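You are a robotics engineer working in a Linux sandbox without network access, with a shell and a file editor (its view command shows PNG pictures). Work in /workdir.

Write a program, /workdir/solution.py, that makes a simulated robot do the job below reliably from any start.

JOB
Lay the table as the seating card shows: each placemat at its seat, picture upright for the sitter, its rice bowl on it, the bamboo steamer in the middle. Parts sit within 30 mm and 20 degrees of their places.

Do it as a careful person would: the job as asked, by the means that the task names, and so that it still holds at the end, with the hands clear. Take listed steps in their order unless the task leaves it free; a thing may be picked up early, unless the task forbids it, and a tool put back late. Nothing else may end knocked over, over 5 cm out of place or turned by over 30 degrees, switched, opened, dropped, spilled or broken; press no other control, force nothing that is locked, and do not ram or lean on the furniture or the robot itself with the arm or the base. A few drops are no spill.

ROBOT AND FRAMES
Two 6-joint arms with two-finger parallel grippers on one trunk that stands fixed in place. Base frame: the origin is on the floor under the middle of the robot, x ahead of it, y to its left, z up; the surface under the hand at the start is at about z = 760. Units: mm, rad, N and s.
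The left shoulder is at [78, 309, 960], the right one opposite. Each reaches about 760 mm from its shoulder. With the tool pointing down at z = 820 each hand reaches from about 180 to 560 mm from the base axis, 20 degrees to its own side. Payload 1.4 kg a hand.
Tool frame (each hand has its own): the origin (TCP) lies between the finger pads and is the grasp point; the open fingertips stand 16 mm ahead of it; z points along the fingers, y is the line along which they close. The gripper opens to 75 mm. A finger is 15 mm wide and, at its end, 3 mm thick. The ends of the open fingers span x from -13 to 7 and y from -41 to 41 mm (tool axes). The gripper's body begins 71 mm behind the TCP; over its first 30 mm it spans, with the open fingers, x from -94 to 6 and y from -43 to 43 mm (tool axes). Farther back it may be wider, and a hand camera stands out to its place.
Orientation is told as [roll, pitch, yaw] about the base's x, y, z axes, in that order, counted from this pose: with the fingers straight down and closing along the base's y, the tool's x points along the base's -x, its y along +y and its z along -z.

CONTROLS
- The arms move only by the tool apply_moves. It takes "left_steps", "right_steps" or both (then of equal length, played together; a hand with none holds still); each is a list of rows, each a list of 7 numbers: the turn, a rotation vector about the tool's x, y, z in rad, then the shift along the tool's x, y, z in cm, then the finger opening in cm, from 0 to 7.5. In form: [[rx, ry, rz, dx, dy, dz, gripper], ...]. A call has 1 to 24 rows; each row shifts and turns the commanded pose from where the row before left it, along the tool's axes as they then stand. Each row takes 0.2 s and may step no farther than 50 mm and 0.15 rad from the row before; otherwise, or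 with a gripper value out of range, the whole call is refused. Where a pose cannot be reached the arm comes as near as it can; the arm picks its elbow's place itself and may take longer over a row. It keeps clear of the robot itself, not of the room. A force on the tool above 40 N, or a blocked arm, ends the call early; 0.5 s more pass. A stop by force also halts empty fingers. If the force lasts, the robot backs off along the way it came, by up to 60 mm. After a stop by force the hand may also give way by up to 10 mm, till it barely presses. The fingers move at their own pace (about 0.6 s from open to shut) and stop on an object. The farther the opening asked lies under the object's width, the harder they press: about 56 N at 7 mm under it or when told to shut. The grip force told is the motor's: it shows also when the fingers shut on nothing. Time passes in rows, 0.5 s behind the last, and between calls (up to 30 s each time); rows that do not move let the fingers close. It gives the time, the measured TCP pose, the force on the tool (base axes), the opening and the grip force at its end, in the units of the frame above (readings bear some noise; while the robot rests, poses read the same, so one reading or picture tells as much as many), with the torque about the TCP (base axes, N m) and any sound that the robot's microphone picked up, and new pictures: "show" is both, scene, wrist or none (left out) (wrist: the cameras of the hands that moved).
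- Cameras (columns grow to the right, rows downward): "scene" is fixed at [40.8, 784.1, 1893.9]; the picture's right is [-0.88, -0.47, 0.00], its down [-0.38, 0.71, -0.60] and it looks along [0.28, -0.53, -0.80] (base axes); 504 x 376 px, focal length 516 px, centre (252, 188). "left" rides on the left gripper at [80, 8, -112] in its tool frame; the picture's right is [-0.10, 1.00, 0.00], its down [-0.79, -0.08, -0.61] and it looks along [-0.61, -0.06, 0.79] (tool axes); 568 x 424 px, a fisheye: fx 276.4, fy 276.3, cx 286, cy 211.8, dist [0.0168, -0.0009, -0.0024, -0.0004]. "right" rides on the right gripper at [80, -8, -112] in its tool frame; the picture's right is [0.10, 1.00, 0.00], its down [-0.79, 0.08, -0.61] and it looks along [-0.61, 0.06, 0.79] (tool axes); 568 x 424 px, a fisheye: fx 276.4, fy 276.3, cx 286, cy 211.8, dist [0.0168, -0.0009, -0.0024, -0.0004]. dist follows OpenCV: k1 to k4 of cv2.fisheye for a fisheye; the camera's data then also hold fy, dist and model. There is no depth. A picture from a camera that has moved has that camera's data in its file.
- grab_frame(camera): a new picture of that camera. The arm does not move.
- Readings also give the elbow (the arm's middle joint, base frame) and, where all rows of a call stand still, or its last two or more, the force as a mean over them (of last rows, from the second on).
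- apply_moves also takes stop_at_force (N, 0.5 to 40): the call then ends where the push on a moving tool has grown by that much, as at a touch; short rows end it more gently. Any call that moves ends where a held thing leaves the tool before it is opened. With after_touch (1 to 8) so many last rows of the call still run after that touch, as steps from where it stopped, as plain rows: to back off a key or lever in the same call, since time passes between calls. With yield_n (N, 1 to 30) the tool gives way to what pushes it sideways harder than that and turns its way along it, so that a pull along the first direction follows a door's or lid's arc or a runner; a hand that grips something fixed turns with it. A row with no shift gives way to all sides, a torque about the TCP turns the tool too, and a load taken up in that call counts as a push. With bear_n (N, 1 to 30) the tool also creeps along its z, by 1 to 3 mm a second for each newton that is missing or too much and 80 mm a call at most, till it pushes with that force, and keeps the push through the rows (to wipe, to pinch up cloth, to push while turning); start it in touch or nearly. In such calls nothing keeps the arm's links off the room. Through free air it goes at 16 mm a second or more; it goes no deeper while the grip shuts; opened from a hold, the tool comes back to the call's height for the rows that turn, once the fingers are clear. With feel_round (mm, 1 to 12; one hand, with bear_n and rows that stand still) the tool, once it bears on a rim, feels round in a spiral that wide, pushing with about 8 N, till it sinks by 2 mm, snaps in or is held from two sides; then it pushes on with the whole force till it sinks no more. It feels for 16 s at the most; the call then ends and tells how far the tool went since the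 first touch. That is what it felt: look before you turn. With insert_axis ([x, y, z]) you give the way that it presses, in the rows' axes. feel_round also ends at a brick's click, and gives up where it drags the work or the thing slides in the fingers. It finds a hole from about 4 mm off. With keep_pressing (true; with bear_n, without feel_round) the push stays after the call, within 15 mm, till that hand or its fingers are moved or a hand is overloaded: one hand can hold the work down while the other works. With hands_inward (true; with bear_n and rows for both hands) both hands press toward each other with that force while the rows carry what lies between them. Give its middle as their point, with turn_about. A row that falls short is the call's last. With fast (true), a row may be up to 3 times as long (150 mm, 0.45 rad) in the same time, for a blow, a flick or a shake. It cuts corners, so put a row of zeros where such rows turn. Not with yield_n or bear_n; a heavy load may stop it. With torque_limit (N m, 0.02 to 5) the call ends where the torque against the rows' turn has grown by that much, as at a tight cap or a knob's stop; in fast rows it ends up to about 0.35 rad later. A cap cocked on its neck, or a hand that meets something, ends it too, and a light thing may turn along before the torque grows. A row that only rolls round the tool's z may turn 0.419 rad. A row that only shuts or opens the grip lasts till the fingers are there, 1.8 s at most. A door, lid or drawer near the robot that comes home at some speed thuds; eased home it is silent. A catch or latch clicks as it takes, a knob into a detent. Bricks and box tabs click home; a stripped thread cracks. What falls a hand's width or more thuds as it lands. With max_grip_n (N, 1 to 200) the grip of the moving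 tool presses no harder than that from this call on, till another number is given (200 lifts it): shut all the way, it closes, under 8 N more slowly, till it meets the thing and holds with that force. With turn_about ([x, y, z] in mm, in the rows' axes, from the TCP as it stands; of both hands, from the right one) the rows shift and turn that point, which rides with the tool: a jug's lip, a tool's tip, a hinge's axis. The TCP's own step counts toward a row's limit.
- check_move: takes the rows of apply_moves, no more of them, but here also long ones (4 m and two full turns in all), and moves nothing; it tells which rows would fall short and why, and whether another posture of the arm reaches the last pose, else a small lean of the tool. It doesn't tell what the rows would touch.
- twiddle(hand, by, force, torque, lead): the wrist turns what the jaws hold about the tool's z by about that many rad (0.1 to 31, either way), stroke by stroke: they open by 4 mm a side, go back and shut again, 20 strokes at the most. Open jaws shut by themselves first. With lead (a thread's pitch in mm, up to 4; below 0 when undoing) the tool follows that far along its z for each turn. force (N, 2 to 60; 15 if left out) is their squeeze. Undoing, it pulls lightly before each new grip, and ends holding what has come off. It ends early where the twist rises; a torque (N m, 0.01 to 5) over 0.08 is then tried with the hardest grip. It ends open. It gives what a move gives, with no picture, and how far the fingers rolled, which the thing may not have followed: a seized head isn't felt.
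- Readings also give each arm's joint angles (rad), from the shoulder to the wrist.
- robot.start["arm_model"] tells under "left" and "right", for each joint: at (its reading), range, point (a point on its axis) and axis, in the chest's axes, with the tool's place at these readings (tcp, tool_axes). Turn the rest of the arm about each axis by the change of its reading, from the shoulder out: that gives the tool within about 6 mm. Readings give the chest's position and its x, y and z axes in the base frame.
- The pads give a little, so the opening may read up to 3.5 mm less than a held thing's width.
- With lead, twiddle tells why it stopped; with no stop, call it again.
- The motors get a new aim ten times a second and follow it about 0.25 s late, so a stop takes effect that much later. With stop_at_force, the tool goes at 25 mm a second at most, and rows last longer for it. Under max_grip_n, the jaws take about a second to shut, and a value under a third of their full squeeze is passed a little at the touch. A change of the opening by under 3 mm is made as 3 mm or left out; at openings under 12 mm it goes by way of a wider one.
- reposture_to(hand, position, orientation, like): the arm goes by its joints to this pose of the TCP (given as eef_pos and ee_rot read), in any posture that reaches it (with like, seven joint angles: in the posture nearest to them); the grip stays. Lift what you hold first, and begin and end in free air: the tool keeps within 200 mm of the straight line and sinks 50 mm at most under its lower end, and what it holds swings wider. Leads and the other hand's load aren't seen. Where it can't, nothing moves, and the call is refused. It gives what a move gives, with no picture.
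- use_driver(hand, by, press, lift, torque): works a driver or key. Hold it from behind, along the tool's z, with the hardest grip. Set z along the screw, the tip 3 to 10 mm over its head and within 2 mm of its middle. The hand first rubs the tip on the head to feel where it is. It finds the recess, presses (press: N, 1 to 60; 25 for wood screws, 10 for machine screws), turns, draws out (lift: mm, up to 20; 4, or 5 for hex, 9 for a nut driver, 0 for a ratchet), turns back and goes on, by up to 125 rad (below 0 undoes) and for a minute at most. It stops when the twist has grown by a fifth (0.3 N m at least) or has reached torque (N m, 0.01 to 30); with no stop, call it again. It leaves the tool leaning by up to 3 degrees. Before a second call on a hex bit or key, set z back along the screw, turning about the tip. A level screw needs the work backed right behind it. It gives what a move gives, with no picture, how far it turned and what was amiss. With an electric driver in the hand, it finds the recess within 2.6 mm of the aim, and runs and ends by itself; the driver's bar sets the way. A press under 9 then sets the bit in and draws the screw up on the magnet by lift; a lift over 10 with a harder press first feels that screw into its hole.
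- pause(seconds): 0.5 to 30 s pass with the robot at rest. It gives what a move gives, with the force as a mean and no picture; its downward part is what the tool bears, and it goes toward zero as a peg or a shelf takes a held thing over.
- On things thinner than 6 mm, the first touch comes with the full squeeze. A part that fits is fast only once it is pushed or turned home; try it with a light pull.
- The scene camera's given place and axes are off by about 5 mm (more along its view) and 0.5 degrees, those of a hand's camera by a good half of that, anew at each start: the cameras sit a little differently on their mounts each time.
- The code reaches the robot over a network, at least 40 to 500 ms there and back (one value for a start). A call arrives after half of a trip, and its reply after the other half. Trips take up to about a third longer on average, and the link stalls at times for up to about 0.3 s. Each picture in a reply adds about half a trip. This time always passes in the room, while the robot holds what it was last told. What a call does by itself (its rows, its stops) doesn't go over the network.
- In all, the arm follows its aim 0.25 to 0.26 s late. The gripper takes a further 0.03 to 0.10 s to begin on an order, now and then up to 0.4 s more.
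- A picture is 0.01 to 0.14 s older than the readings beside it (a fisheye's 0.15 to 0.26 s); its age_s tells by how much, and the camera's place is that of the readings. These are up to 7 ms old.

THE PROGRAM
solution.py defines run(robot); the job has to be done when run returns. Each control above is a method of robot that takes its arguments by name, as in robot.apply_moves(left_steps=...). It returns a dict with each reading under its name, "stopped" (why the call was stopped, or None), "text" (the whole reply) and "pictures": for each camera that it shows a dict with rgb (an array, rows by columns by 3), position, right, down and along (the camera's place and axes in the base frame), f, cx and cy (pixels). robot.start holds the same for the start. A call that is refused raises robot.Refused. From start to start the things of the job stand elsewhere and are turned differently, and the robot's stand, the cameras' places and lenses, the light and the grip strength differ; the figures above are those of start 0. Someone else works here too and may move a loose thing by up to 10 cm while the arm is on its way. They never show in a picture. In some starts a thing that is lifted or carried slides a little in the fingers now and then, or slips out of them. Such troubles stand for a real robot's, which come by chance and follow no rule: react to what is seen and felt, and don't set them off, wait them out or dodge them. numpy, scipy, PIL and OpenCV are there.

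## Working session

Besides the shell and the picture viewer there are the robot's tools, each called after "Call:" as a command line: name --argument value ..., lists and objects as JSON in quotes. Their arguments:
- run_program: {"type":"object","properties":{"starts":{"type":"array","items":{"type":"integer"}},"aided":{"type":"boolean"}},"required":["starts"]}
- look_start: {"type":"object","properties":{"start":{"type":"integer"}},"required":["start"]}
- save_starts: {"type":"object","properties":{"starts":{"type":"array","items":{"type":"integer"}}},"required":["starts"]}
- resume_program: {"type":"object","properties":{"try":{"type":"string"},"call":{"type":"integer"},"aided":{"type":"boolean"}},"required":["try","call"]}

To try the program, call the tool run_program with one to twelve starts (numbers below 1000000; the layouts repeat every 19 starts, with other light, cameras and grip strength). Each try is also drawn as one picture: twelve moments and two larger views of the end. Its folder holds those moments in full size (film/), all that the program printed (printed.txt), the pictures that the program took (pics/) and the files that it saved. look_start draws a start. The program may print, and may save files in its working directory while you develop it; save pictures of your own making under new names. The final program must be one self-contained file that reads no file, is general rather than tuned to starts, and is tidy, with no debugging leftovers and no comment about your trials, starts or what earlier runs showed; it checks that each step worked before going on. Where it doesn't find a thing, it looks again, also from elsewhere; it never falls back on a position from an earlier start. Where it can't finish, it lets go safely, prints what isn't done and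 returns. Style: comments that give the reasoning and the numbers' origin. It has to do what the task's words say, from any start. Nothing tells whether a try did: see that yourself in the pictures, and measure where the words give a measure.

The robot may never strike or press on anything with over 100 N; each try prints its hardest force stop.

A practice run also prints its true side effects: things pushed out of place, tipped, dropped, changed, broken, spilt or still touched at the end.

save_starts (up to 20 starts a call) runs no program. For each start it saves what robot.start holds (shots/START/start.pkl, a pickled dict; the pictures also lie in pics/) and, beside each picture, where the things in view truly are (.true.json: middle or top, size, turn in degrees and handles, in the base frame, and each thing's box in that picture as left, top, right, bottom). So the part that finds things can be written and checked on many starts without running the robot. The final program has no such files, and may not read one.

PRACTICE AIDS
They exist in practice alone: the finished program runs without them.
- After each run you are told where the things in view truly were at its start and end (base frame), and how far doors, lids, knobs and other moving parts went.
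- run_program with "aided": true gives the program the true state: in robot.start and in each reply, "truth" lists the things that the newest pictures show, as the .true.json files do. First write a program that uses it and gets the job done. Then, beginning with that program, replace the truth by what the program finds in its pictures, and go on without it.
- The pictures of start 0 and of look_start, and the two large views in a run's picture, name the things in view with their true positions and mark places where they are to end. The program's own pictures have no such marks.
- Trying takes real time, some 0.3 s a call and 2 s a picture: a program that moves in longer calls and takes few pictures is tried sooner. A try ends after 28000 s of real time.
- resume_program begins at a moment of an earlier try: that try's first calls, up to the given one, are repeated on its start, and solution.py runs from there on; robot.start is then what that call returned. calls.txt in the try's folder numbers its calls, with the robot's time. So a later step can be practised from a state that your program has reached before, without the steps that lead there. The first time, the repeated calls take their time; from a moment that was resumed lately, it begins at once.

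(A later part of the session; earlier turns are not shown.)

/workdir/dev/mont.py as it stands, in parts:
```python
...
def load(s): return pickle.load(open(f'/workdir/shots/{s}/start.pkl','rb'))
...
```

Call:
run_program --starts '[0]' --aided true

```text
start 0: the program ran to its end; ended at 13 s after 6 calls; force stops 0; side effects: none; picture: runs/003_start0/film.png
truly, at the start (base frame, mm): cat placemat middle [504.0, -119.0, 762.0], turned -24.0 degrees; rice bowl middle [340.0, 219.0, 789.0], turned 6.0 degrees; rabbit placemat middle [545.0, 67.0, 766.0], turned -154.0 degrees; rice bowl middle [321.0, 381.0, 789.0], turned 170.0 degrees; pink bear placemat middle [553.0, 69.0, 762.0], turned 91.0 degrees; rice bowl middle [559.0, 307.0, 789.0], turned 80.0 degrees; brown bear placemat middle [491.0, -38.0, 770.0], turned -162.0 degrees; rice bowl middle [360.0, -523.0, 789.0], turned -78.0 degrees; dog placemat middle [524.0, -104.0, 766.0], turned 51.0 degrees; rice bowl middle [326.0, -239.0, 789.0], turned -92.0 degrees; bamboo steamer middle [590.0, -387.0, 786.0], turned 72.0 degrees
truly, at the end (base frame, mm): cat placemat middle [504.0, -119.0, 762.0], turned -24.0 degrees; rice bowl middle [340.0, 219.0, 789.0], turned 6.0 degrees; rabbit placemat middle [545.0, 67.0, 766.0], turned -154.0 degrees; rice bowl middle [321.0, 381.0, 789.0], turned 170.0 degrees; pink bear placemat middle [553.0, 69.0, 762.0], turned 91.0 degrees; rice bowl middle [559.0, 307.0, 789.0], turned 80.0 degrees; brown bear placemat middle [491.0, -38.0, 770.0], turned -162.0 degrees; rice bowl middle [360.0, -523.0, 789.0], turned -78.0 degrees; dog placemat middle [524.0, -104.0, 766.0], turned 51.0 degrees; rice bowl middle [326.0, -239.0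, 789.0], turned -92.0 degrees; bamboo steamer middle [590.0, -387.0, 786.0], turned 72.0 degrees
-0.56]
left_wrist_torque: [0.05, -0.05, -0.01]
left_width: 75.1
left_grasp_force: 0.1
left_joint angles: [-0.431, 0.138, 0.0, 1.47, 1.524, 1.578, -0.431]
left_elbow: [111.1, 322.8, 1222.1]
right_eef_pos: [539.9, -38.9, 940.4]
right_ee_rot: [0.033, -1.295, -0.026]
right_wrist_force: [0.4, -0.6, -0.4]
right_mean force: [-0.08, 0.48, 0.76]
right_wrist_torque: [0.02, 0.03, 0.01]
right_width: 75.1
right_grasp_force: 0.1
right_joint angles: [0.663, 0.482, 0.0, 1.922, -0.492, 2.197, 0.215]
right_elbow: [171.9, -211.9, 1194.1]
right joints allow a turn about the tool's z of: [1.745, -2.269]
chest position: [-0.0, -0.1, 960.0]
chest axes: [[1.0, 0.0, 0.0], [0.0, 1.0, 0.0], [0.0, 0.0, 1.0]]
[400, -200, 1050] [0, -0.5, 0] time: 10.3
left_eef_pos: [293.3, 429.2, 1032.0]
left_ee_rot: [0.011, -0.007, 0.0]
left_wrist_force: [-1.1, -0.4, -0.8]
left_mean force: [-0.57, 0.1, -0.74]
left_wrist_torque: [0.06, -0.02, 0.0]
left_width: 75.1
left_grasp_force: 0.1
left_joint angles: [-0.431, 0.138, 0.0, 1.47, 1.524, 1.578, -0.431]
left_elbow: [111.1, 322.8, 1222.1]
right_eef_pos: [401.8, -205.9, 1044.3]
right_ee_rot: [-0.014, -0.504, -0.003]
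right_wrist_force: [0.0, 0.7, -0.6]
right_mean force: [-0.2, 0.42, -0.09]
right_wrist_torque: [0.02, -0.03, 0.01]
right_width: 75.1
right_grasp_force: 0.1
right_joint angles: [0.311, 0.054, 0.0, 1.543, 1.063, 1.733, 0.278]
right_elbow: [92.9, -288.9, 1224.1]
right joints allow a turn about the tool's z of: [1.745, -2.443]
chest position: [-0.0, -0.1, 960.0]
chest axes: [[1.0, 0.0, 0.0], [0.0, 1.0, 0.0], [0.0, 0.0, 1.0]]
[300, -430, 1050] [0, 0, 0] time: 12.4
left_eef_pos: [293.4, 429.1, 1032.0]
left_ee_rot: [0.011, -0.007, 0.0]
left_wrist_force: [-1.0, 0.3, -1.0]
left_wrist_torque: [0.05, -0.05, -0.05]
left_width: 75.1
left_grasp_force: 0.0
left_joint angles: [-0.431, 0.138, 0.0, 1.47, 1.524, 1.578, -0.431]
left_elbow: [111.1, 322.8, 1222.1]
right_eef_pos: [321.2, -385.0, 1052.0]
right_ee_rot: [-0.007, -0.096, 0.002]
right_wrist_force: [-3.9, 0.4, -3.5]
right_wrist_torque: [0.03, -0.1, 0.02]
right_width: 75.1
right_grasp_force: 0.1
right_joint angles: [-0.283, 0.122, 0.0, 1.395, 1.531, 1.552, -0.283]
right_elbow: [110.1, -314.9, 1221.9]
right hand out of reach, approached as far as the arm can: row 5 (row 5: joint 4 at its end (1 is at the shoulder); short by 5.0 mm and 0.017 rad)
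right joints allow a turn about the tool's z of: [2.443, -1.745]
chest position: [-0.0, -0.1, 960.0]
chest axes: [[1.0, 0.0, 0.0], [0.0, 1.0, 0.0], [0.0, 0.0, 1.0]]
```

View /workdir/runs/003_start0/film.png

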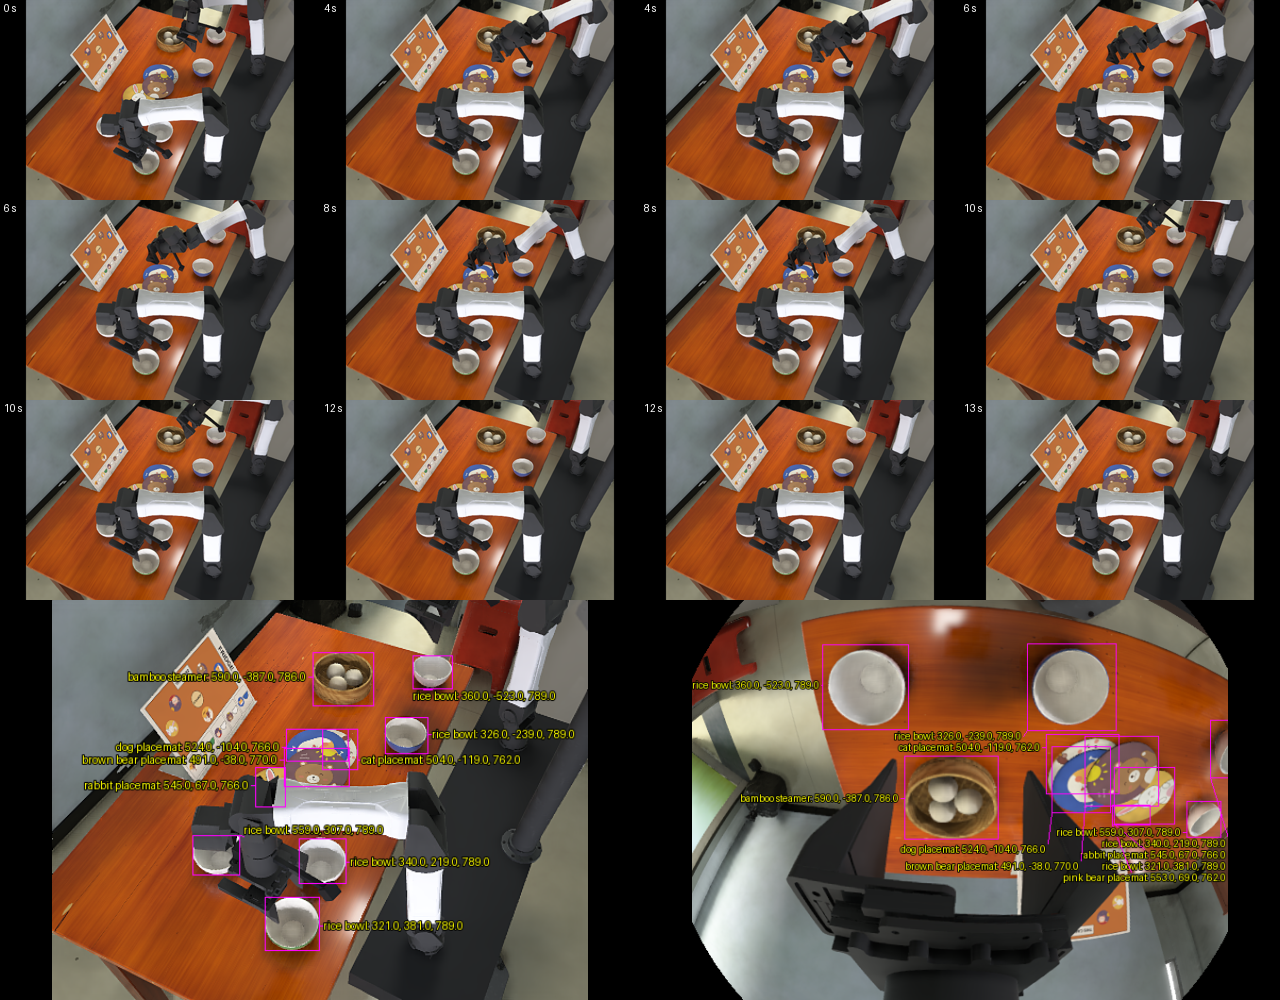

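```bash
cd /workdir; ls -R runs/003_start0 | tr '\n' ' '; cat runs/003_start0/calls.txt | cut -c1-200
```

```text
runs/003_start0: calls.txt film film.png pics printed.txt solution.py  runs/003_start0/film: 00_0s.png 01_4s.png 02_4s.png 03_6s.png 04_6s.png 05_8s.png 06_8s.png 07_10s.png 08_10s.png 09_12s.png 10_12s.png 11_13s.png  runs/003_start0/pics: 000_left.json 000_left.png 000_right.json 000_right.png 000_scene.json 000_scene.png 002_right.json 002_right.png 002_scene.json 002_scene.png 003_right.json 003_right.png 003_scene.json 003_scene.png 004_right.json 004_right.png 004_scene.json 004_scene.png 005_right.json 005_right.png 005_scene.json 005_scene.png 006_right.json 006_right.png 006_scene.json 006_scene.png 1 1.1 s apply_moves
2 3.7 s apply_moves
3 5.8 s apply_moves
4 7.7 s apply_moves
5 10.3 s apply_moves
6 12.4 s apply_moves
```

```bash
cd /workdir; python3 -c "
import cv2,numpy as np
ims=[cv2.rotate(cv2.imread(f'runs/003_start0/pics/00{i}_right.png'),cv2.ROTATE_180) for i in (2,3,4,5)]
cv2.imwrite('dev/a.png',np.vstack([np.hstack(ims[:2]),np.hstack(ims[2:])]))
"
```

```text
(no output)
```

View /workdir/dev/a.png

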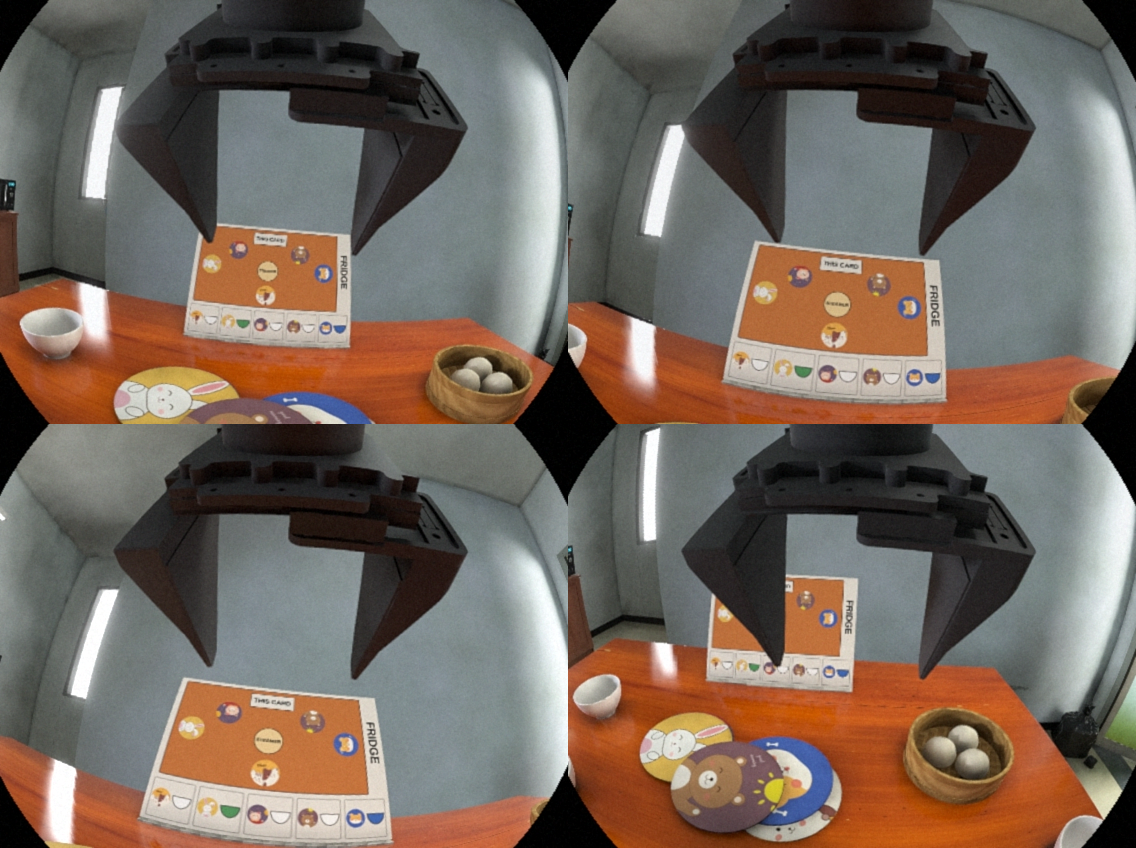

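```bash
cd /workdir
python3 -c "
import cv2,numpy as np
im=cv2.rotate(cv2.imread(f'runs/003_start0/pics/004_right.png'),cv2.ROTATE_180)[245:424,130:400]
cv2.imwrite('dev/a.png',cv2.resize(im,None,fx=5,fy=5,interpolation=cv2.INTER_CUBIC))
"
```

```text
(no output)
```

View /workdir/dev/a.png

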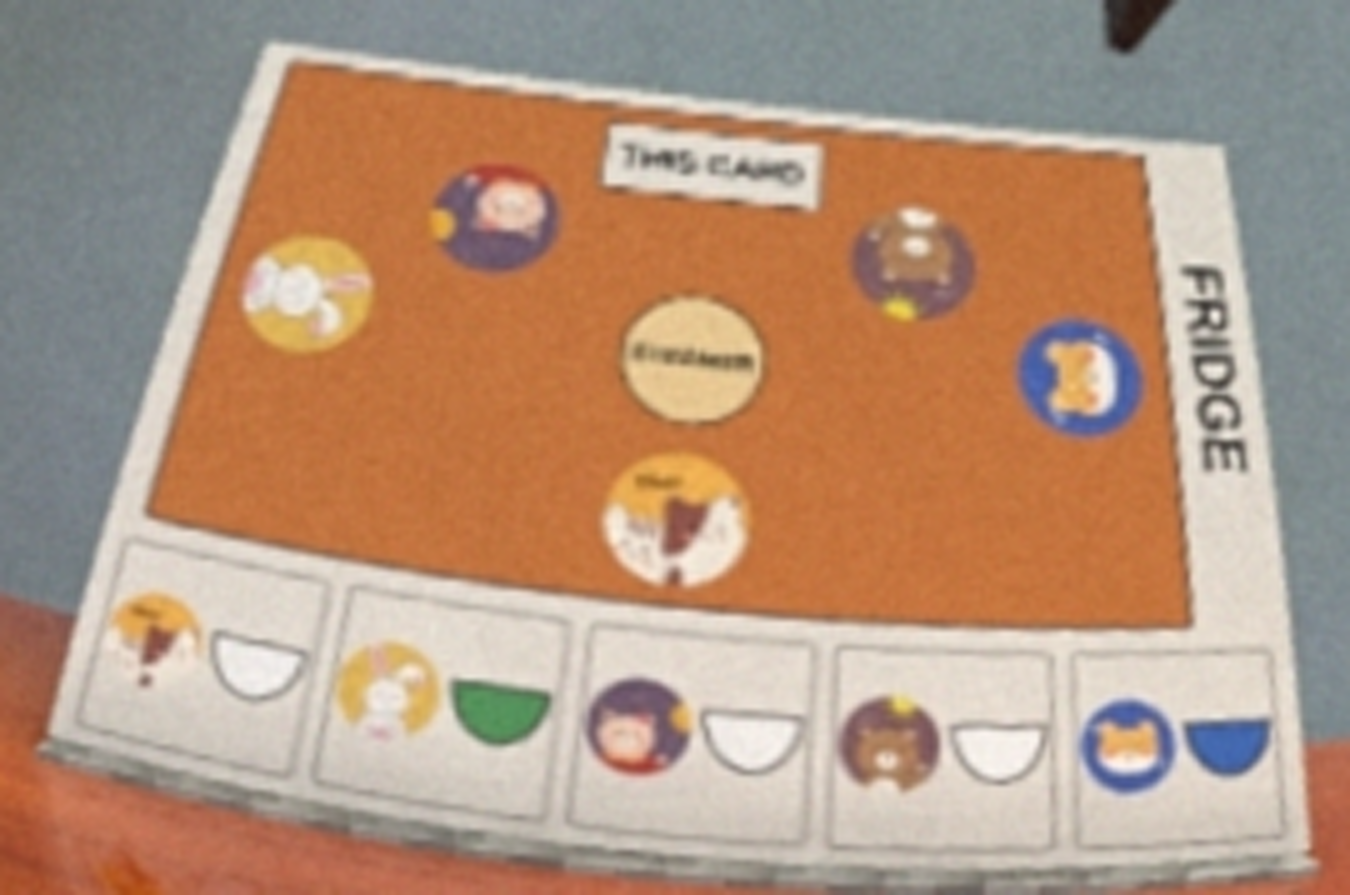

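```bash
cd /workdir
cat > dev/cam.py <<'E'
import numpy as np, cv2, json, pickle
def loadpic(path):
    p=json.load(open(path.replace('.png','.json')))
    p={k:(np.array(v) if isinstance(v,list) else v) for k,v in p.items()}
    p['rgb']=cv2.imread(path)[:,:,::-1].copy(); return p
def project(p,X):
    R=np.array([p['right'],p['down'],p['along']]); q=(np.asarray(X,float)-p['position'])@R.T
    if p.get('model')=='fisheye':
        r=np.hypot(q[...,0],q[...,1])+1e-9; t=np.arctan2(r,q[...,2]); k=p['dist']
        td=t*(1+k[0]*t**2+k[1]*t**4+k[2]*t**6+k[3]*t**8)
        return np.stack([p['cx']+p['f']*td*q[...,0]/r,p['cy']+p['fy']*td*q[...,1]/r],-1)
    return np.stack([p['cx']+p['f']*q[...,0]/q[...,2],p['cy']+p['f']*q[...,1]/q[...,2]],-1)
def rays(p,uv):
    uv=np.asarray(uv,float); R=np.array([p['right'],p['down'],p['along']])
    x=(uv[...,0]-p['cx'])/p['f']; y=(uv[...,1]-p['cy'])/p.get('fy',p['f'])
    if p.get('model')=='fisheye':
        td=np.hypot(x,y)+1e-9; t=td.copy(); k=p['dist']
        for _ in range(8): t=td/(1+k[0]*t**2+k[1]*t**4+k[2]*t**6+k[3]*t**8)
        q=np.stack([np.sin(t)*x/td,np.sin(t)*y/td,np.cos(t)],-1)
    else:
        q=np.stack([x,y,np.ones_like(x)],-1); q/=np.linalg.norm(q,axis=-1,keepdims=True)
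    return q@R
def onz(p,uv,z):
    d=rays(p,uv); return p['position']+d*((z-p['position'][2])/d[...,2])[...,None]
def top(p,z=760,x=(100,1050),y=(-850,850),s=2.0):
    xs=np.arange(x[1],x[0],-s); ys=np.arange(y[1],y[0],-s)
    X,Y=np.meshgrid(xs,ys,indexing='ij')
    uv=project(p,np.stack([X,Y,np.full_like(X,z)],-1)).astype(np.float32)
    return cv2.remap(p['rgb'],uv[...,0],uv[...,1],cv2.INTER_LINEAR)
E
cat > dev/t1.py <<'E'
from cam import *; from mont import load
ims=[]
for s in (0,9,11,15,16,18):
    p=load(s)['pictures']['scene']; im=top(p,s=2.5)[:,:,::-1].copy()
    for x in range(100,1100,100): cv2.line(im,(0,int((1050-x)/2.5)),(8,int((1050-x)/2.5)),(255,255,255)); cv2.putText(im,str(x),(8,int((1050-x)/2.5)+3),0,0.3,(255,255,255))
    for y in range(-800,900,100): cv2.line(im,(int((850-y)/2.5),0),(int((850-y)/2.5),8),(255,255,255)); cv2.putText(im,str(y),(int((850-y)/2.5)-10,18),0,0.3,(255,255,255))
    ims.append(im)
cv2.imwrite('a.png',np.vstack([np.hstack(ims[i:i+2]) for i in (0,2,4)]))
E
cd dev; python3 t1.py
```

```text
(no output)
```

View /workdir/dev/a.png

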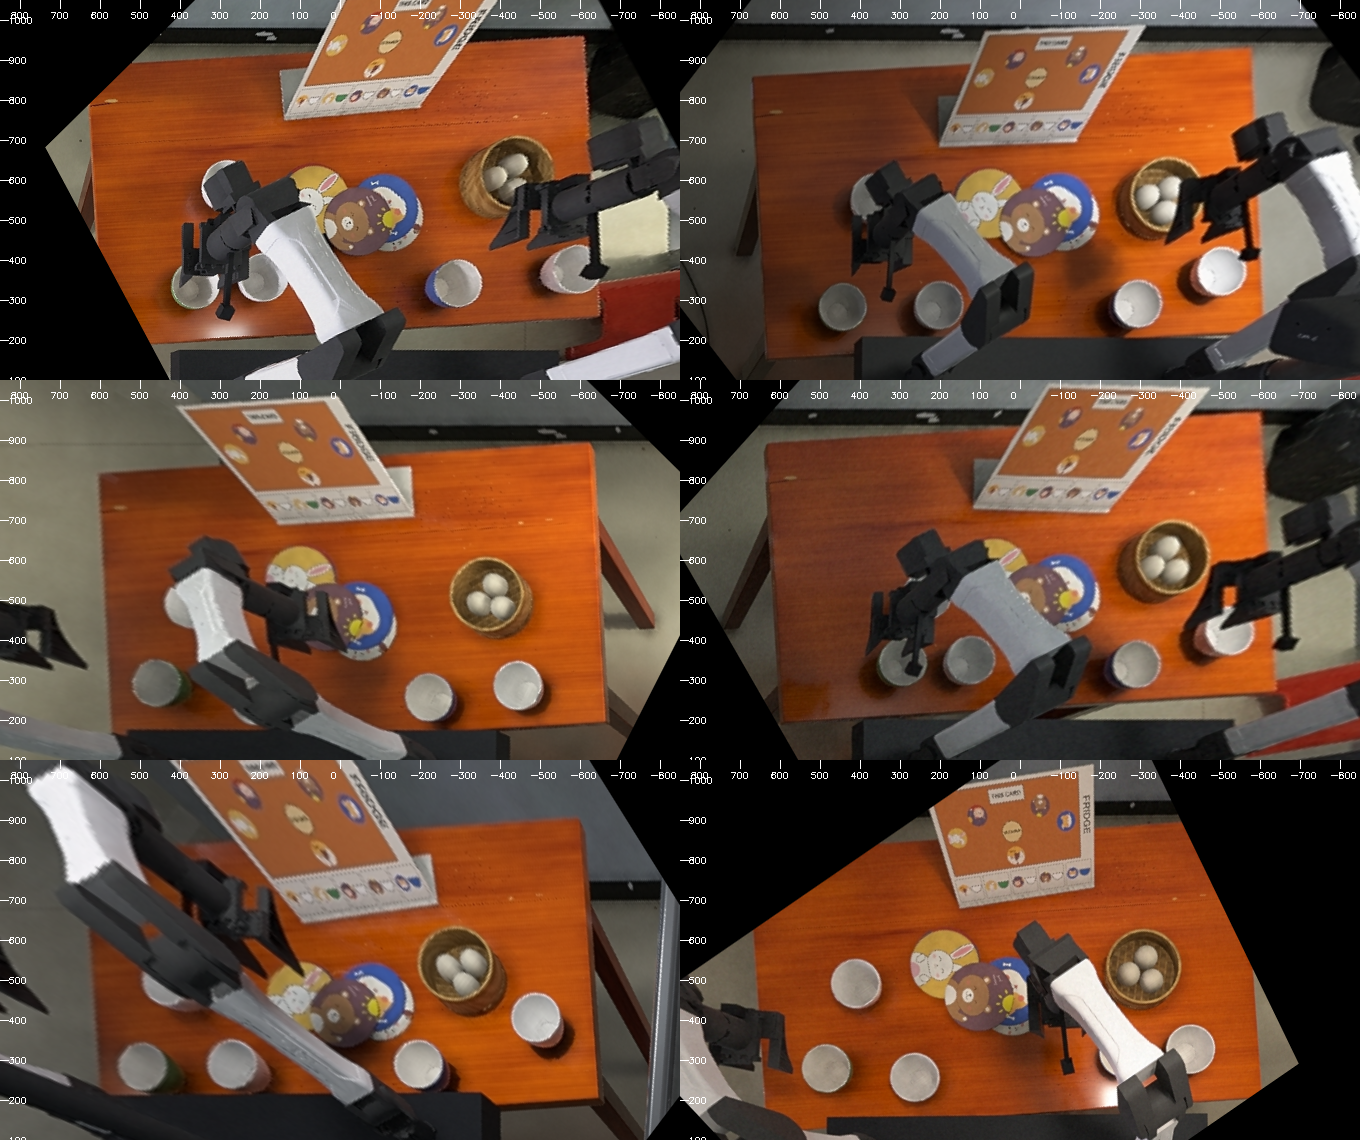

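```bash
cd /workdir/dev; cat > t2.py <<'E'
from cam import *
p=loadpic('../runs/003_start0/pics/004_right.png')
def un(u,v): return [567-(130+(u+.5)/5-.5),423-(245+(v+.5)/5-.5)]
c=np.array([un(290,60),un(1146,155),un(1192,626),un(148,515)])
d=rays(p,c); R=np.array([p['right'],p['down'],p['along']]); q=d@R.T; n=q[:,:2]/q[:,2:]
W,H=1240,700
Hm=cv2.getPerspectiveTransform(np.float32([[0,0],[W,0],[W,H],[0,H]]),n.astype(np.float32))
U,V=np.meshgrid(np.arange(-60,1400.),np.arange(-50,980.))
h=np.stack([U,V,np.ones_like(U)],-1)@Hm.T; h=h/h[...,2:]
uv=project(p,p['position']+h@R).astype(np.float32)
im=cv2.remap(p['rgb'],uv[...,0],uv[...,1],cv2.INTER_CUBIC)
cv2.imwrite('a.png',im[:,:,::-1])
print(np.linalg.norm(Hm[:,0]),np.linalg.norm(Hm[:,1]),Hm[:,0]@Hm[:,1]/np.linalg.norm(Hm[:,0])**2)
lab=cv2.cvtColor(im,cv2.COLOR_RGB2LAB).astype(float); bg=np.median(lab[100:700,100:1200].reshape(-1,3),0)
m=(np.linalg.norm((lab-bg)*[.5,1,1],axis=2)>20).astype(np.uint8); m[:60]=0;m[740:]=0;m[:,:70]=0;m[:,1290:]=0
for c in cv2.findContours(m,0,1)[0]:
    if cv2.contourArea(c)>3000:
        (x,y),(a,b),t=cv2.fitEllipse(cv2.convexHull(c)); print(round(x-60-W/2),round(y-50-H/2),round(a),round(b))
E
python3 t2.py
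```

```text
0.0005283237204993992 0.0005222338285137271 0.0006531610139709391
-1 245 170 170
-1 27 174 175
-499 11 164 172
496 11 180 182
-277 -141 168 175
276 -144 167 175
0 -266 154 386
```

View /workdir/dev/a.png

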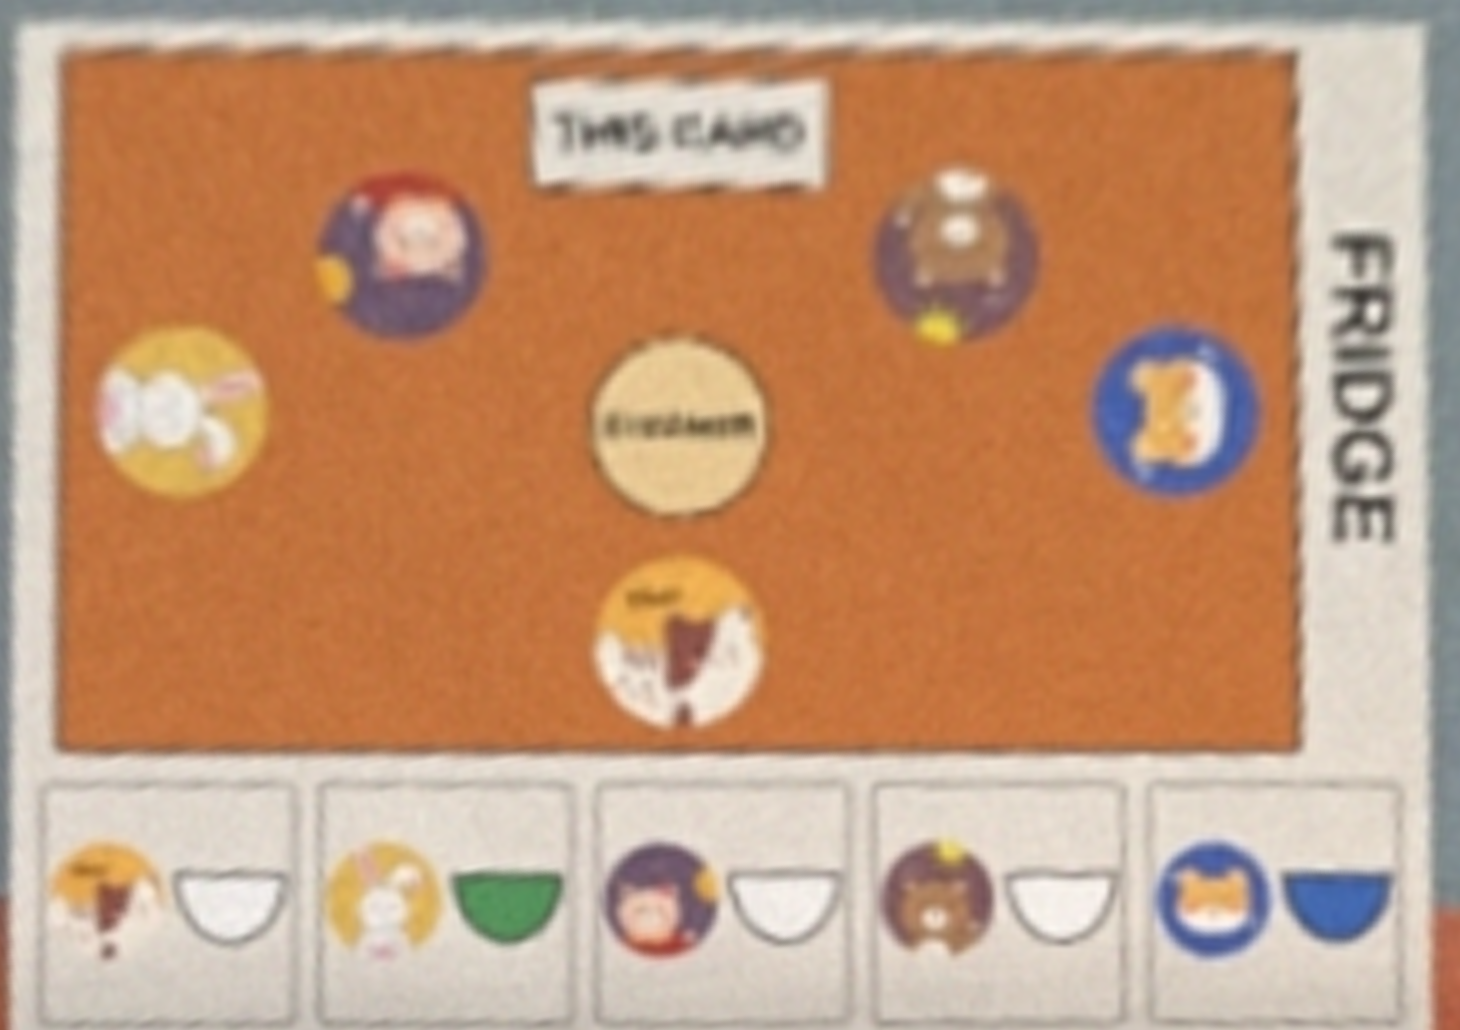

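```bash
cd /workdir
cat > dev/xlib.py <<'E'
import numpy as np
from scipy.spatial.transform import Rotation as Rot
R0=np.diag([-1.,1,-1])
def rmat(rpy): return Rot.from_euler('xyz',rpy).as_matrix()@R0
def ori(yaw,tilt=0,roll=0): return Rot.from_euler('z',yaw).as_matrix()@Rot.from_euler('y',-tilt).as_matrix()@R0@Rot.from_euler('z',roll).as_matrix()
def rows_to(p0,Ra,p1,Rb,g,step=45,turn=0.14):
    rv=Rot.from_matrix(Ra.T@Rb).as_rotvec()
    n=int(max(1,np.ceil(np.linalg.norm(p1-p0)/step),np.ceil(np.linalg.norm(rv)/turn)))
    out=[];R=Ra
    for i in range(n):
        out.append([*(rv/n),*(R.T@(p1-p0)/n/10),g]); R=R@Rot.from_rotvec(rv/n).as_matrix()
    return out
class X:
    def __init__(s,robot): s.r=robot; s.st=robot.start; s.g={'left':7.5,'right':7.5}
    def pose(s,h): return np.array(s.st[h+'_eef_pos']),rmat(s.st[h+'_ee_rot'])
    def call(s,h,rows,tag='',show='none',**k):
        while len(rows)>24:
            s.st=s.r.apply_moves(**{h+'_steps':rows[:24]},show='none',**k); rows=rows[24:]
        s.st=st=s.r.apply_moves(**{h+'_steps':rows},show=show,**k)
        extra=[l for l in st['text'].split('\n') if not l.startswith(('left_','right_','chest','time','left joints','right joints'))]
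        print(tag,'t',st['time'],st[h+'_eef_pos'],st[h+'_ee_rot'],'F',st[h+'_wrist_force'],'w',st[h+'_width'],st[h+'_grasp_force'],st['stopped'],extra)
        return st
    def go(s,h,p,R,tag='',step=45,turn=0.14,still=0,**k):
        p0,Ra=s.pose(h)
        return s.call(h,rows_to(p0,Ra,np.array(p,float),R,s.g[h],step,turn)+[[0]*6+[s.g[h]]]*still,tag+str(np.round(p)),**k)
    def by(s,h,d,yaw=0,tag='',**k):
        p0,Ra=s.pose(h)
        return s.go(h,p0+d,Rot.from_euler('z',yaw).as_matrix()@Ra,tag,**k)
    def grip(s,h,g,**k):
        s.g[h]=g; return s.call(h,[[0]*6+[g]],'grip',**k)
    def truth(s,key='placemat'):
        T=s.st.get('truth',[])
        if isinstance(T,dict): T=T.get('things',T)
        print('   ',' | '.join(f"{t['name'][:6]} {t['centre']} y{t['yaw']:.0f} t{t['tilt']}" for t in sorted(T,key=lambda t:t['name']) if key in t['name']))
E
cat > dev/e1.py <<'E'
def run(robot):
    x=X(robot); h='right'
    print(type(robot.start['truth']))
    x.go(h,[480,-45,850],ori(0.5,0.15),'above')
    for i in range(2): x.call(h,[[0]*6+[7.5]],'still')
    x.go(h,[485,-42,800],ori(0.5,0.15),'low',show='both'); x.truth()
    for i in range(12): x.by(h,[0,0,-3],tag='dn',still=1)
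    x.by(h,[-100,0,0],step=15,tag='drag',show='both'); x.truth()
    x.by(h,[0,0,0],yaw=-0.8,turn=0.08,tag='turn',show='both'); x.truth()
    x.by(h,[0,0,50],tag='up',show='both'); x.truth()
E
cat dev/xlib.py dev/e1.py > solution.py
```

```text
(no output)
```

Call:
run_program --starts '[0]' --aided true

```text
start 0: the program ran to its end; ended at 27 s after 19 calls; force stops 0; side effects: none; picture: runs/004_start0/film.png
truly, at the start (base frame, mm): cat placemat middle [504.0, -119.0, 762.0], turned -24.0 degrees; rice bowl middle [340.0, 219.0, 789.0], turned 6.0 degrees; rabbit placemat middle [545.0, 67.0, 766.0], turned -154.0 degrees; rice bowl middle [321.0, 381.0, 789.0], turned 170.0 degrees; pink bear placemat middle [553.0, 69.0, 762.0], turned 91.0 degrees; rice bowl middle [559.0, 307.0, 789.0], turned 80.0 degrees; brown bear placemat middle [491.0, -38.0, 770.0], turned -162.0 degrees; rice bowl middle [360.0, -523.0, 789.0], turned -78.0 degrees; dog placemat middle [524.0, -104.0, 766.0], turned 51.0 degrees; rice bowl middle [326.0, -239.0, 789.0], turned -92.0 degrees; bamboo steamer middle [590.0, -387.0, 786.0], turned 72.0 degrees
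truly, at the end (base frame, mm): cat placemat middle [504.0, -118.0, 762.0], turned -24.0 degrees; rice bowl middle [340.0, 219.0, 789.0], turned 6.0 degrees; rabbit placemat middle [544.0, 66.0, 766.0], turned -157.0 degrees; rice bowl middle [321.0, 381.0, 789.0], turned 170.0 degrees; pink bear placemat middle [553.0, 69.0, 762.0], turned 91.0 degrees; rice bowl middle [559.0, 307.0, 789.0], turned 80.0 degrees; brown bear placemat middle [452.0, -27.0, 770.0], turned -161.0 degrees; rice bowl middle [360.0, -523.0, 789.0], turned -78.0 degrees; dog placemat middle [523.0, -103.0, 766.0], turned 51.0 degrees; rice bowl middle [326.0, -239.0, 789.0], turned -92.0 degrees; bamboo steamer middle [590.0, -387.0, 786.0], turned 72.0 degrees; seating card middle [824.0, -24.0, 874.0], turned -85.0 degrees
 5.0 [483.1, -41.6, 799.7] [0.0, -0.141, 0.501] F [0.6, -0.4, 0.3] w 75.1 0.1 None []
    brown  [491.0, -38.0, 770.0] y-162 t0 | cat pl [504.0, -119.0, 762.0] y-24 t0 | dog pl [524.0, -104.0, 766.0] y51 t0 | pink b [553.0, 69.0, 762.0] y91 t0 | rabbit [545.0, 67.0, 766.0] y-154 t0
dn[483. -42. 797.] t 6.5 [484.1, -41.7, 798.0] [0.0, -0.147, 0.499] F [0.4, 0.5, -0.3] w 75.1 0.1 None []
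dn[484. -42. 795.] t 7.7 [484.6, -41.5, 795.2] [0.0, -0.148, 0.501] F [0.1, -0.2, 0.4] w 75.1 0.1 None []
dn[485. -42. 792.] t 8.9 [484.0, -41.0, 791.1] [0.0, -0.147, 0.501] F [1.0, 0.7, 1.0] w 75.1 0.1 None []
dn[484. -41. 788.] t 10.1 [483.6, -40.7, 790.2] [0.0, -0.147, 0.501] F [-3.1, -1.2, 1.9] w 75.1 0.1 None []
dn[484. -41. 787.] t 11.3 [484.1, -41.2, 790.1] [0.0, -0.147, 0.499] F [1.4, 0.3, 2.8] w 75.1 0.0 None []
dn[484. -41. 787.] t 12.4 [483.8, -40.4, 789.5] [0.0, -0.147, 0.501] F [-3.9, -2.5, 4.9] w 75.1 0.1 None []
dn[484. -40. 786.] t 13.6 [484.0, -40.4, 789.6] [0.0, -0.148, 0.501] F [1.6, 0.3, 6.4] w 75.1 0.0 None []
dn[484. -40. 787.] t 14.8 [484.0, -40.3, 789.5] [0.002, -0.152, 0.501] F [1.3, 0.1, 6.5] w 75.1 0.1 None []
dn[484. -40. 786.] t 16.0 [484.3, -40.5, 789.2] [0.002, -0.152, 0.501] F [1.7, 1.6, 7.0] w 74.7 0.0 None []
dn[484. -40. 786.] t 17.2 [484.3, -40.2, 789.0] [0.003, -0.154, 0.501] F [1.8, 0.0, 8.2] w 74.7 0.0 None []
dn[484. -40. 786.] t 18.4 [484.1, -39.6, 788.9] [0.003, -0.154, 0.501] F [0.7, -0.5, 8.1] w 74.7 0.0 None []
dn[484. -40. 786.] t 19.6 [484.4, -39.6, 788.7] [0.005, -0.155, 0.501] F [-0.3, -0.9, 9.4] w 74.7 0.0 None []
drag[384. -40. 789.] t 21.8 [430.2, -27.4, 787.3] [-0.038, -0.314, 0.488] F [4.5, 0.8, 6.0] w 74.7 0.2 None []
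    brown  [454.0, -27.0, 770.0] y-160 t6 | cat pl [504.0, -119.0, 762.0] y-24 t0 | dog pl [524.0, -103.0, 766.0] y51 t0 | pink b [553.0, 69.0, 762.0] y91 t0 | rabbit [545.0, 66.0, 766.0] y-156 t0
turn[430. -27. 787.] t 24.8 [402.4, -28.4, 786.5] [-0.053, -0.227, -0.286] F [-1.4, -2.5, 9.2] w 74.7 0.1 None []
    brown  [452.0, -27.0, 770.0] y-161 t5 | cat pl [504.0, -118.0, 762.0] y-24 t0 | dog pl [523.0, -103.0, 766.0] y51 t0 | pink b [553.0, 69.0, 762.0] y91 t0 | rabbit [544.0, 66.0, 770.0] y-156 t3
up[402. -28. 836.] t 26.2 [385.3, -40.8, 804.7] [-0.143, -0.161, -0.267] F [-1.6, -2.9, -0.9] w 75.1 0.0 None []
    brown  [452.0, -27.0, 770.0] y-161 t0 | cat pl [504.0, -118.0, 762.0] y-24 t0 | dog pl [523.0, -103.0, 766.0] y51 t0 | pink b [553.0, 69.0, 762.0] y91 t0 | rabbit [544.0, 66.0, 766.0] y-157 t0
```

```bash
cd /workdir; cat $(ls -d runs/* | tail -1)/printed.txt
```

```text
<class 'list'>
above[480 -45 850] t 1.9 [482.5, -46.8, 855.0] [-0.002, -0.157, 0.499] F [5.6, 2.8, 0.7] w 75.1 0.1 None []
still t 2.9 [482.4, -46.9, 854.5] [0.0, -0.156, 0.498] F [-0.3, -0.5, 0.2] w 75.1 0.0 None []
still t 3.9 [482.4, -46.9, 854.5] [0.0, -0.156, 0.498] F [0.0, 0.3, -0.5] w 75.1 0.1 None []
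low[485 -42 800] t 5.0 [483.1, -41.6, 799.7] [0.0, -0.141, 0.501] F [0.6, -0.4, 0.3] w 75.1 0.1 None []
    brown  [491.0, -38.0, 770.0] y-162 t0 | cat pl [504.0, -119.0, 762.0] y-24 t0 | dog pl [524.0, -104.0, 766.0] y51 t0 | pink b [553.0, 69.0, 762.0] y91 t0 | rabbit [545.0, 67.0, 766.0] y-154 t0
dn[483. -42. 797.] t 6.5 [484.1, -41.7, 798.0] [0.0, -0.147, 0.499] F [0.4, 0.5, -0.3] w 75.1 0.1 None []
dn[484. -42. 795.] t 7.7 [484.6, -41.5, 795.2] [0.0, -0.148, 0.501] F [0.1, -0.2, 0.4] w 75.1 0.1 None []
dn[485. -42. 792.] t 8.9 [484.0, -41.0, 791.1] [0.0, -0.147, 0.501] F [1.0, 0.7, 1.0] w 75.1 0.1 None []
dn[484. -41. 788.] t 10.1 [483.6, -40.7, 790.2] [0.0, -0.147, 0.501] F [-3.1, -1.2, 1.9] w 75.1 0.1 None []
dn[484. -41. 787.] t 11.3 [484.1, -41.2, 790.1] [0.0, -0.147, 0.499] F [1.4, 0.3, 2.8] w 75.1 0.0 None []
dn[484. -41. 787.] t 12.4 [483.8, -40.4, 789.5] [0.0, -0.147, 0.501] F [-3.9, -2.5, 4.9] w 75.1 0.1 None []
dn[484. -40. 786.] t 13.6 [484.0, -40.4, 789.6] [0.0, -0.148, 0.501] F [1.6, 0.3, 6.4] w 75.1 0.0 None []
dn[484. -40. 787.] t 14.8 [484.0, -40.3, 789.5] [0.002, -0.152, 0.501] F [1.3, 0.1, 6.5] w 75.1 0.1 None []
dn[484. -40. 786.] t 16.0 [484.3, -40.5, 789.2] [0.002, -0.152, 0.501] F [1.7, 1.6, 7.0] w 74.7 0.0 None []
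dn[484. -40. 786.] t 17.2 [484.3, -40.2, 789.0] [0.003, -0.154, 0.501] F [1.8, 0.0, 8.2] w 74.7 0.0 None []
dn[484. -40. 786.] t 18.4 [484.1, -39.6, 788.9] [0.003, -0.154, 0.501] F [0.7, -0.5, 8.1] w 74.7 0.0 None []
dn[484. -40. 786.] t 19.6 [484.4, -39.6, 788.7] [0.005, -0.155, 0.501] F [-0.3, -0.9, 9.4] w 74.7 0.0 None []
drag[384. -40. 789.] t 21.8 [430.2, -27.4, 787.3] [-0.038, -0.314, 0.488] F [4.5, 0.8, 6.0] w 74.7 0.2 None []
    brown  [454.0, -27.0, 770.0] y-160 t6 | cat pl [504.0, -119.0, 762.0] y-24 t0 | dog pl [524.0, -103.0, 766.0] y51 t0 | pink b [553.0, 69.0, 762.0] y91 t0 | rabbit [545.0, 66.0, 766.0] y-156 t0
turn[430. -27. 787.] t 24.8 [402.4, -28.4, 786.5] [-0.053, -0.227, -0.286] F [-1.4, -2.5, 9.2] w 74.7 0.1 None []
    brown  [452.0, -27.0, 770.0] y-161 t5 | cat pl [504.0, -118.0, 762.0] y-24 t0 | dog pl [523.0, -103.0, 766.0] y51 t0 | pink b [553.0, 69.0, 762.0] y91 t0 | rabbit [544.0, 66.0, 770.0] y-156 t3
up[402. -28. 836.] t 26.2 [385.3, -40.8, 804.7] [-0.143, -0.161, -0.267] F [-1.6, -2.9, -0.9] w 75.1 0.0 None []
    brown  [452.0, -27.0, 770.0] y-161 t0 | cat pl [504.0, -118.0, 762.0] y-24 t0 | dog pl [523.0, -103.0, 766.0] y51 t0 | pink b [553.0, 69.0, 762.0] y91 t0 | rabbit [544.0, 66.0, 766.0] y-157 t0
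```

```bash
cd /workdir
python3 - <<'E'
s=open('/workdir/dev/xlib.py').read()
s=s.replace("s.g={'left':7.5,'right':7.5}","s.g={'left':7.5,'right':7.5}; s.c={h:s.pose(h) for h in s.g}")
s=s.replace("        while len(rows)>24:","""        p,R=s.c[h]
        for r in rows: p=p+R@np.array(r[3:6])*10; R=R@Rot.from_rotvec(r[:3]).as_matrix()
        s.c[h]=(p,R)
        while len(rows)>24:""")
s=s.replace("p0,Ra=s.pose(h)","p0,Ra=s.c[h]")
s=s.replace("    def grip(","    def sync(s,h): s.c[h]=s.pose(h)\n    def grip(")
open('/workdir/dev/xlib.py','w').write(s)
E
cat > dev/e1.py <<'E'
def run(robot):
    x=X(robot); h='right'; K='brown'
    def mat(): return np.array([t for t in x.st['truth'] if K in t['name']][0]['centre'])
    x.go(h,[480,-45,850],ori(0.5,0.0),'above')
    x.go(h,[485,-40,800],ori(0.5,0.0),'low')
    x.by(h,[0,0,-25],tag='dn',step=10)
    for i in range(4): x.by(h,[-45,5,0],step=15,tag='drag',show='wrist'); x.truth(K)
    x.by(h,[0,0,60],tag='up',show='both'); x.truth()
    m=mat()
    for depth in (10,25):
        x.go(h,[m[0],m[1],800],ori(0.5,0.0),'low')
        x.go(h,[m[0],m[1],782-depth],ori(0.5,0.0),'dn',step=10,show='wrist'); x.truth(K)
        for i in range(2): x.by(h,[0,0,0],yaw=-0.5,turn=0.08,tag='turn',show='wrist'); x.truth(K)
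        for d in ([0,60,0],[0,-90,0],[0,30,0]): x.by(h,d,step=15,tag='drag',show='wrist'); x.truth(K)
        x.by(h,[0,0,60],tag='up',show='both'); x.truth(K); m=mat()
E
cat dev/xlib.py dev/e1.py > solution.py
```

```text
(no output)
```

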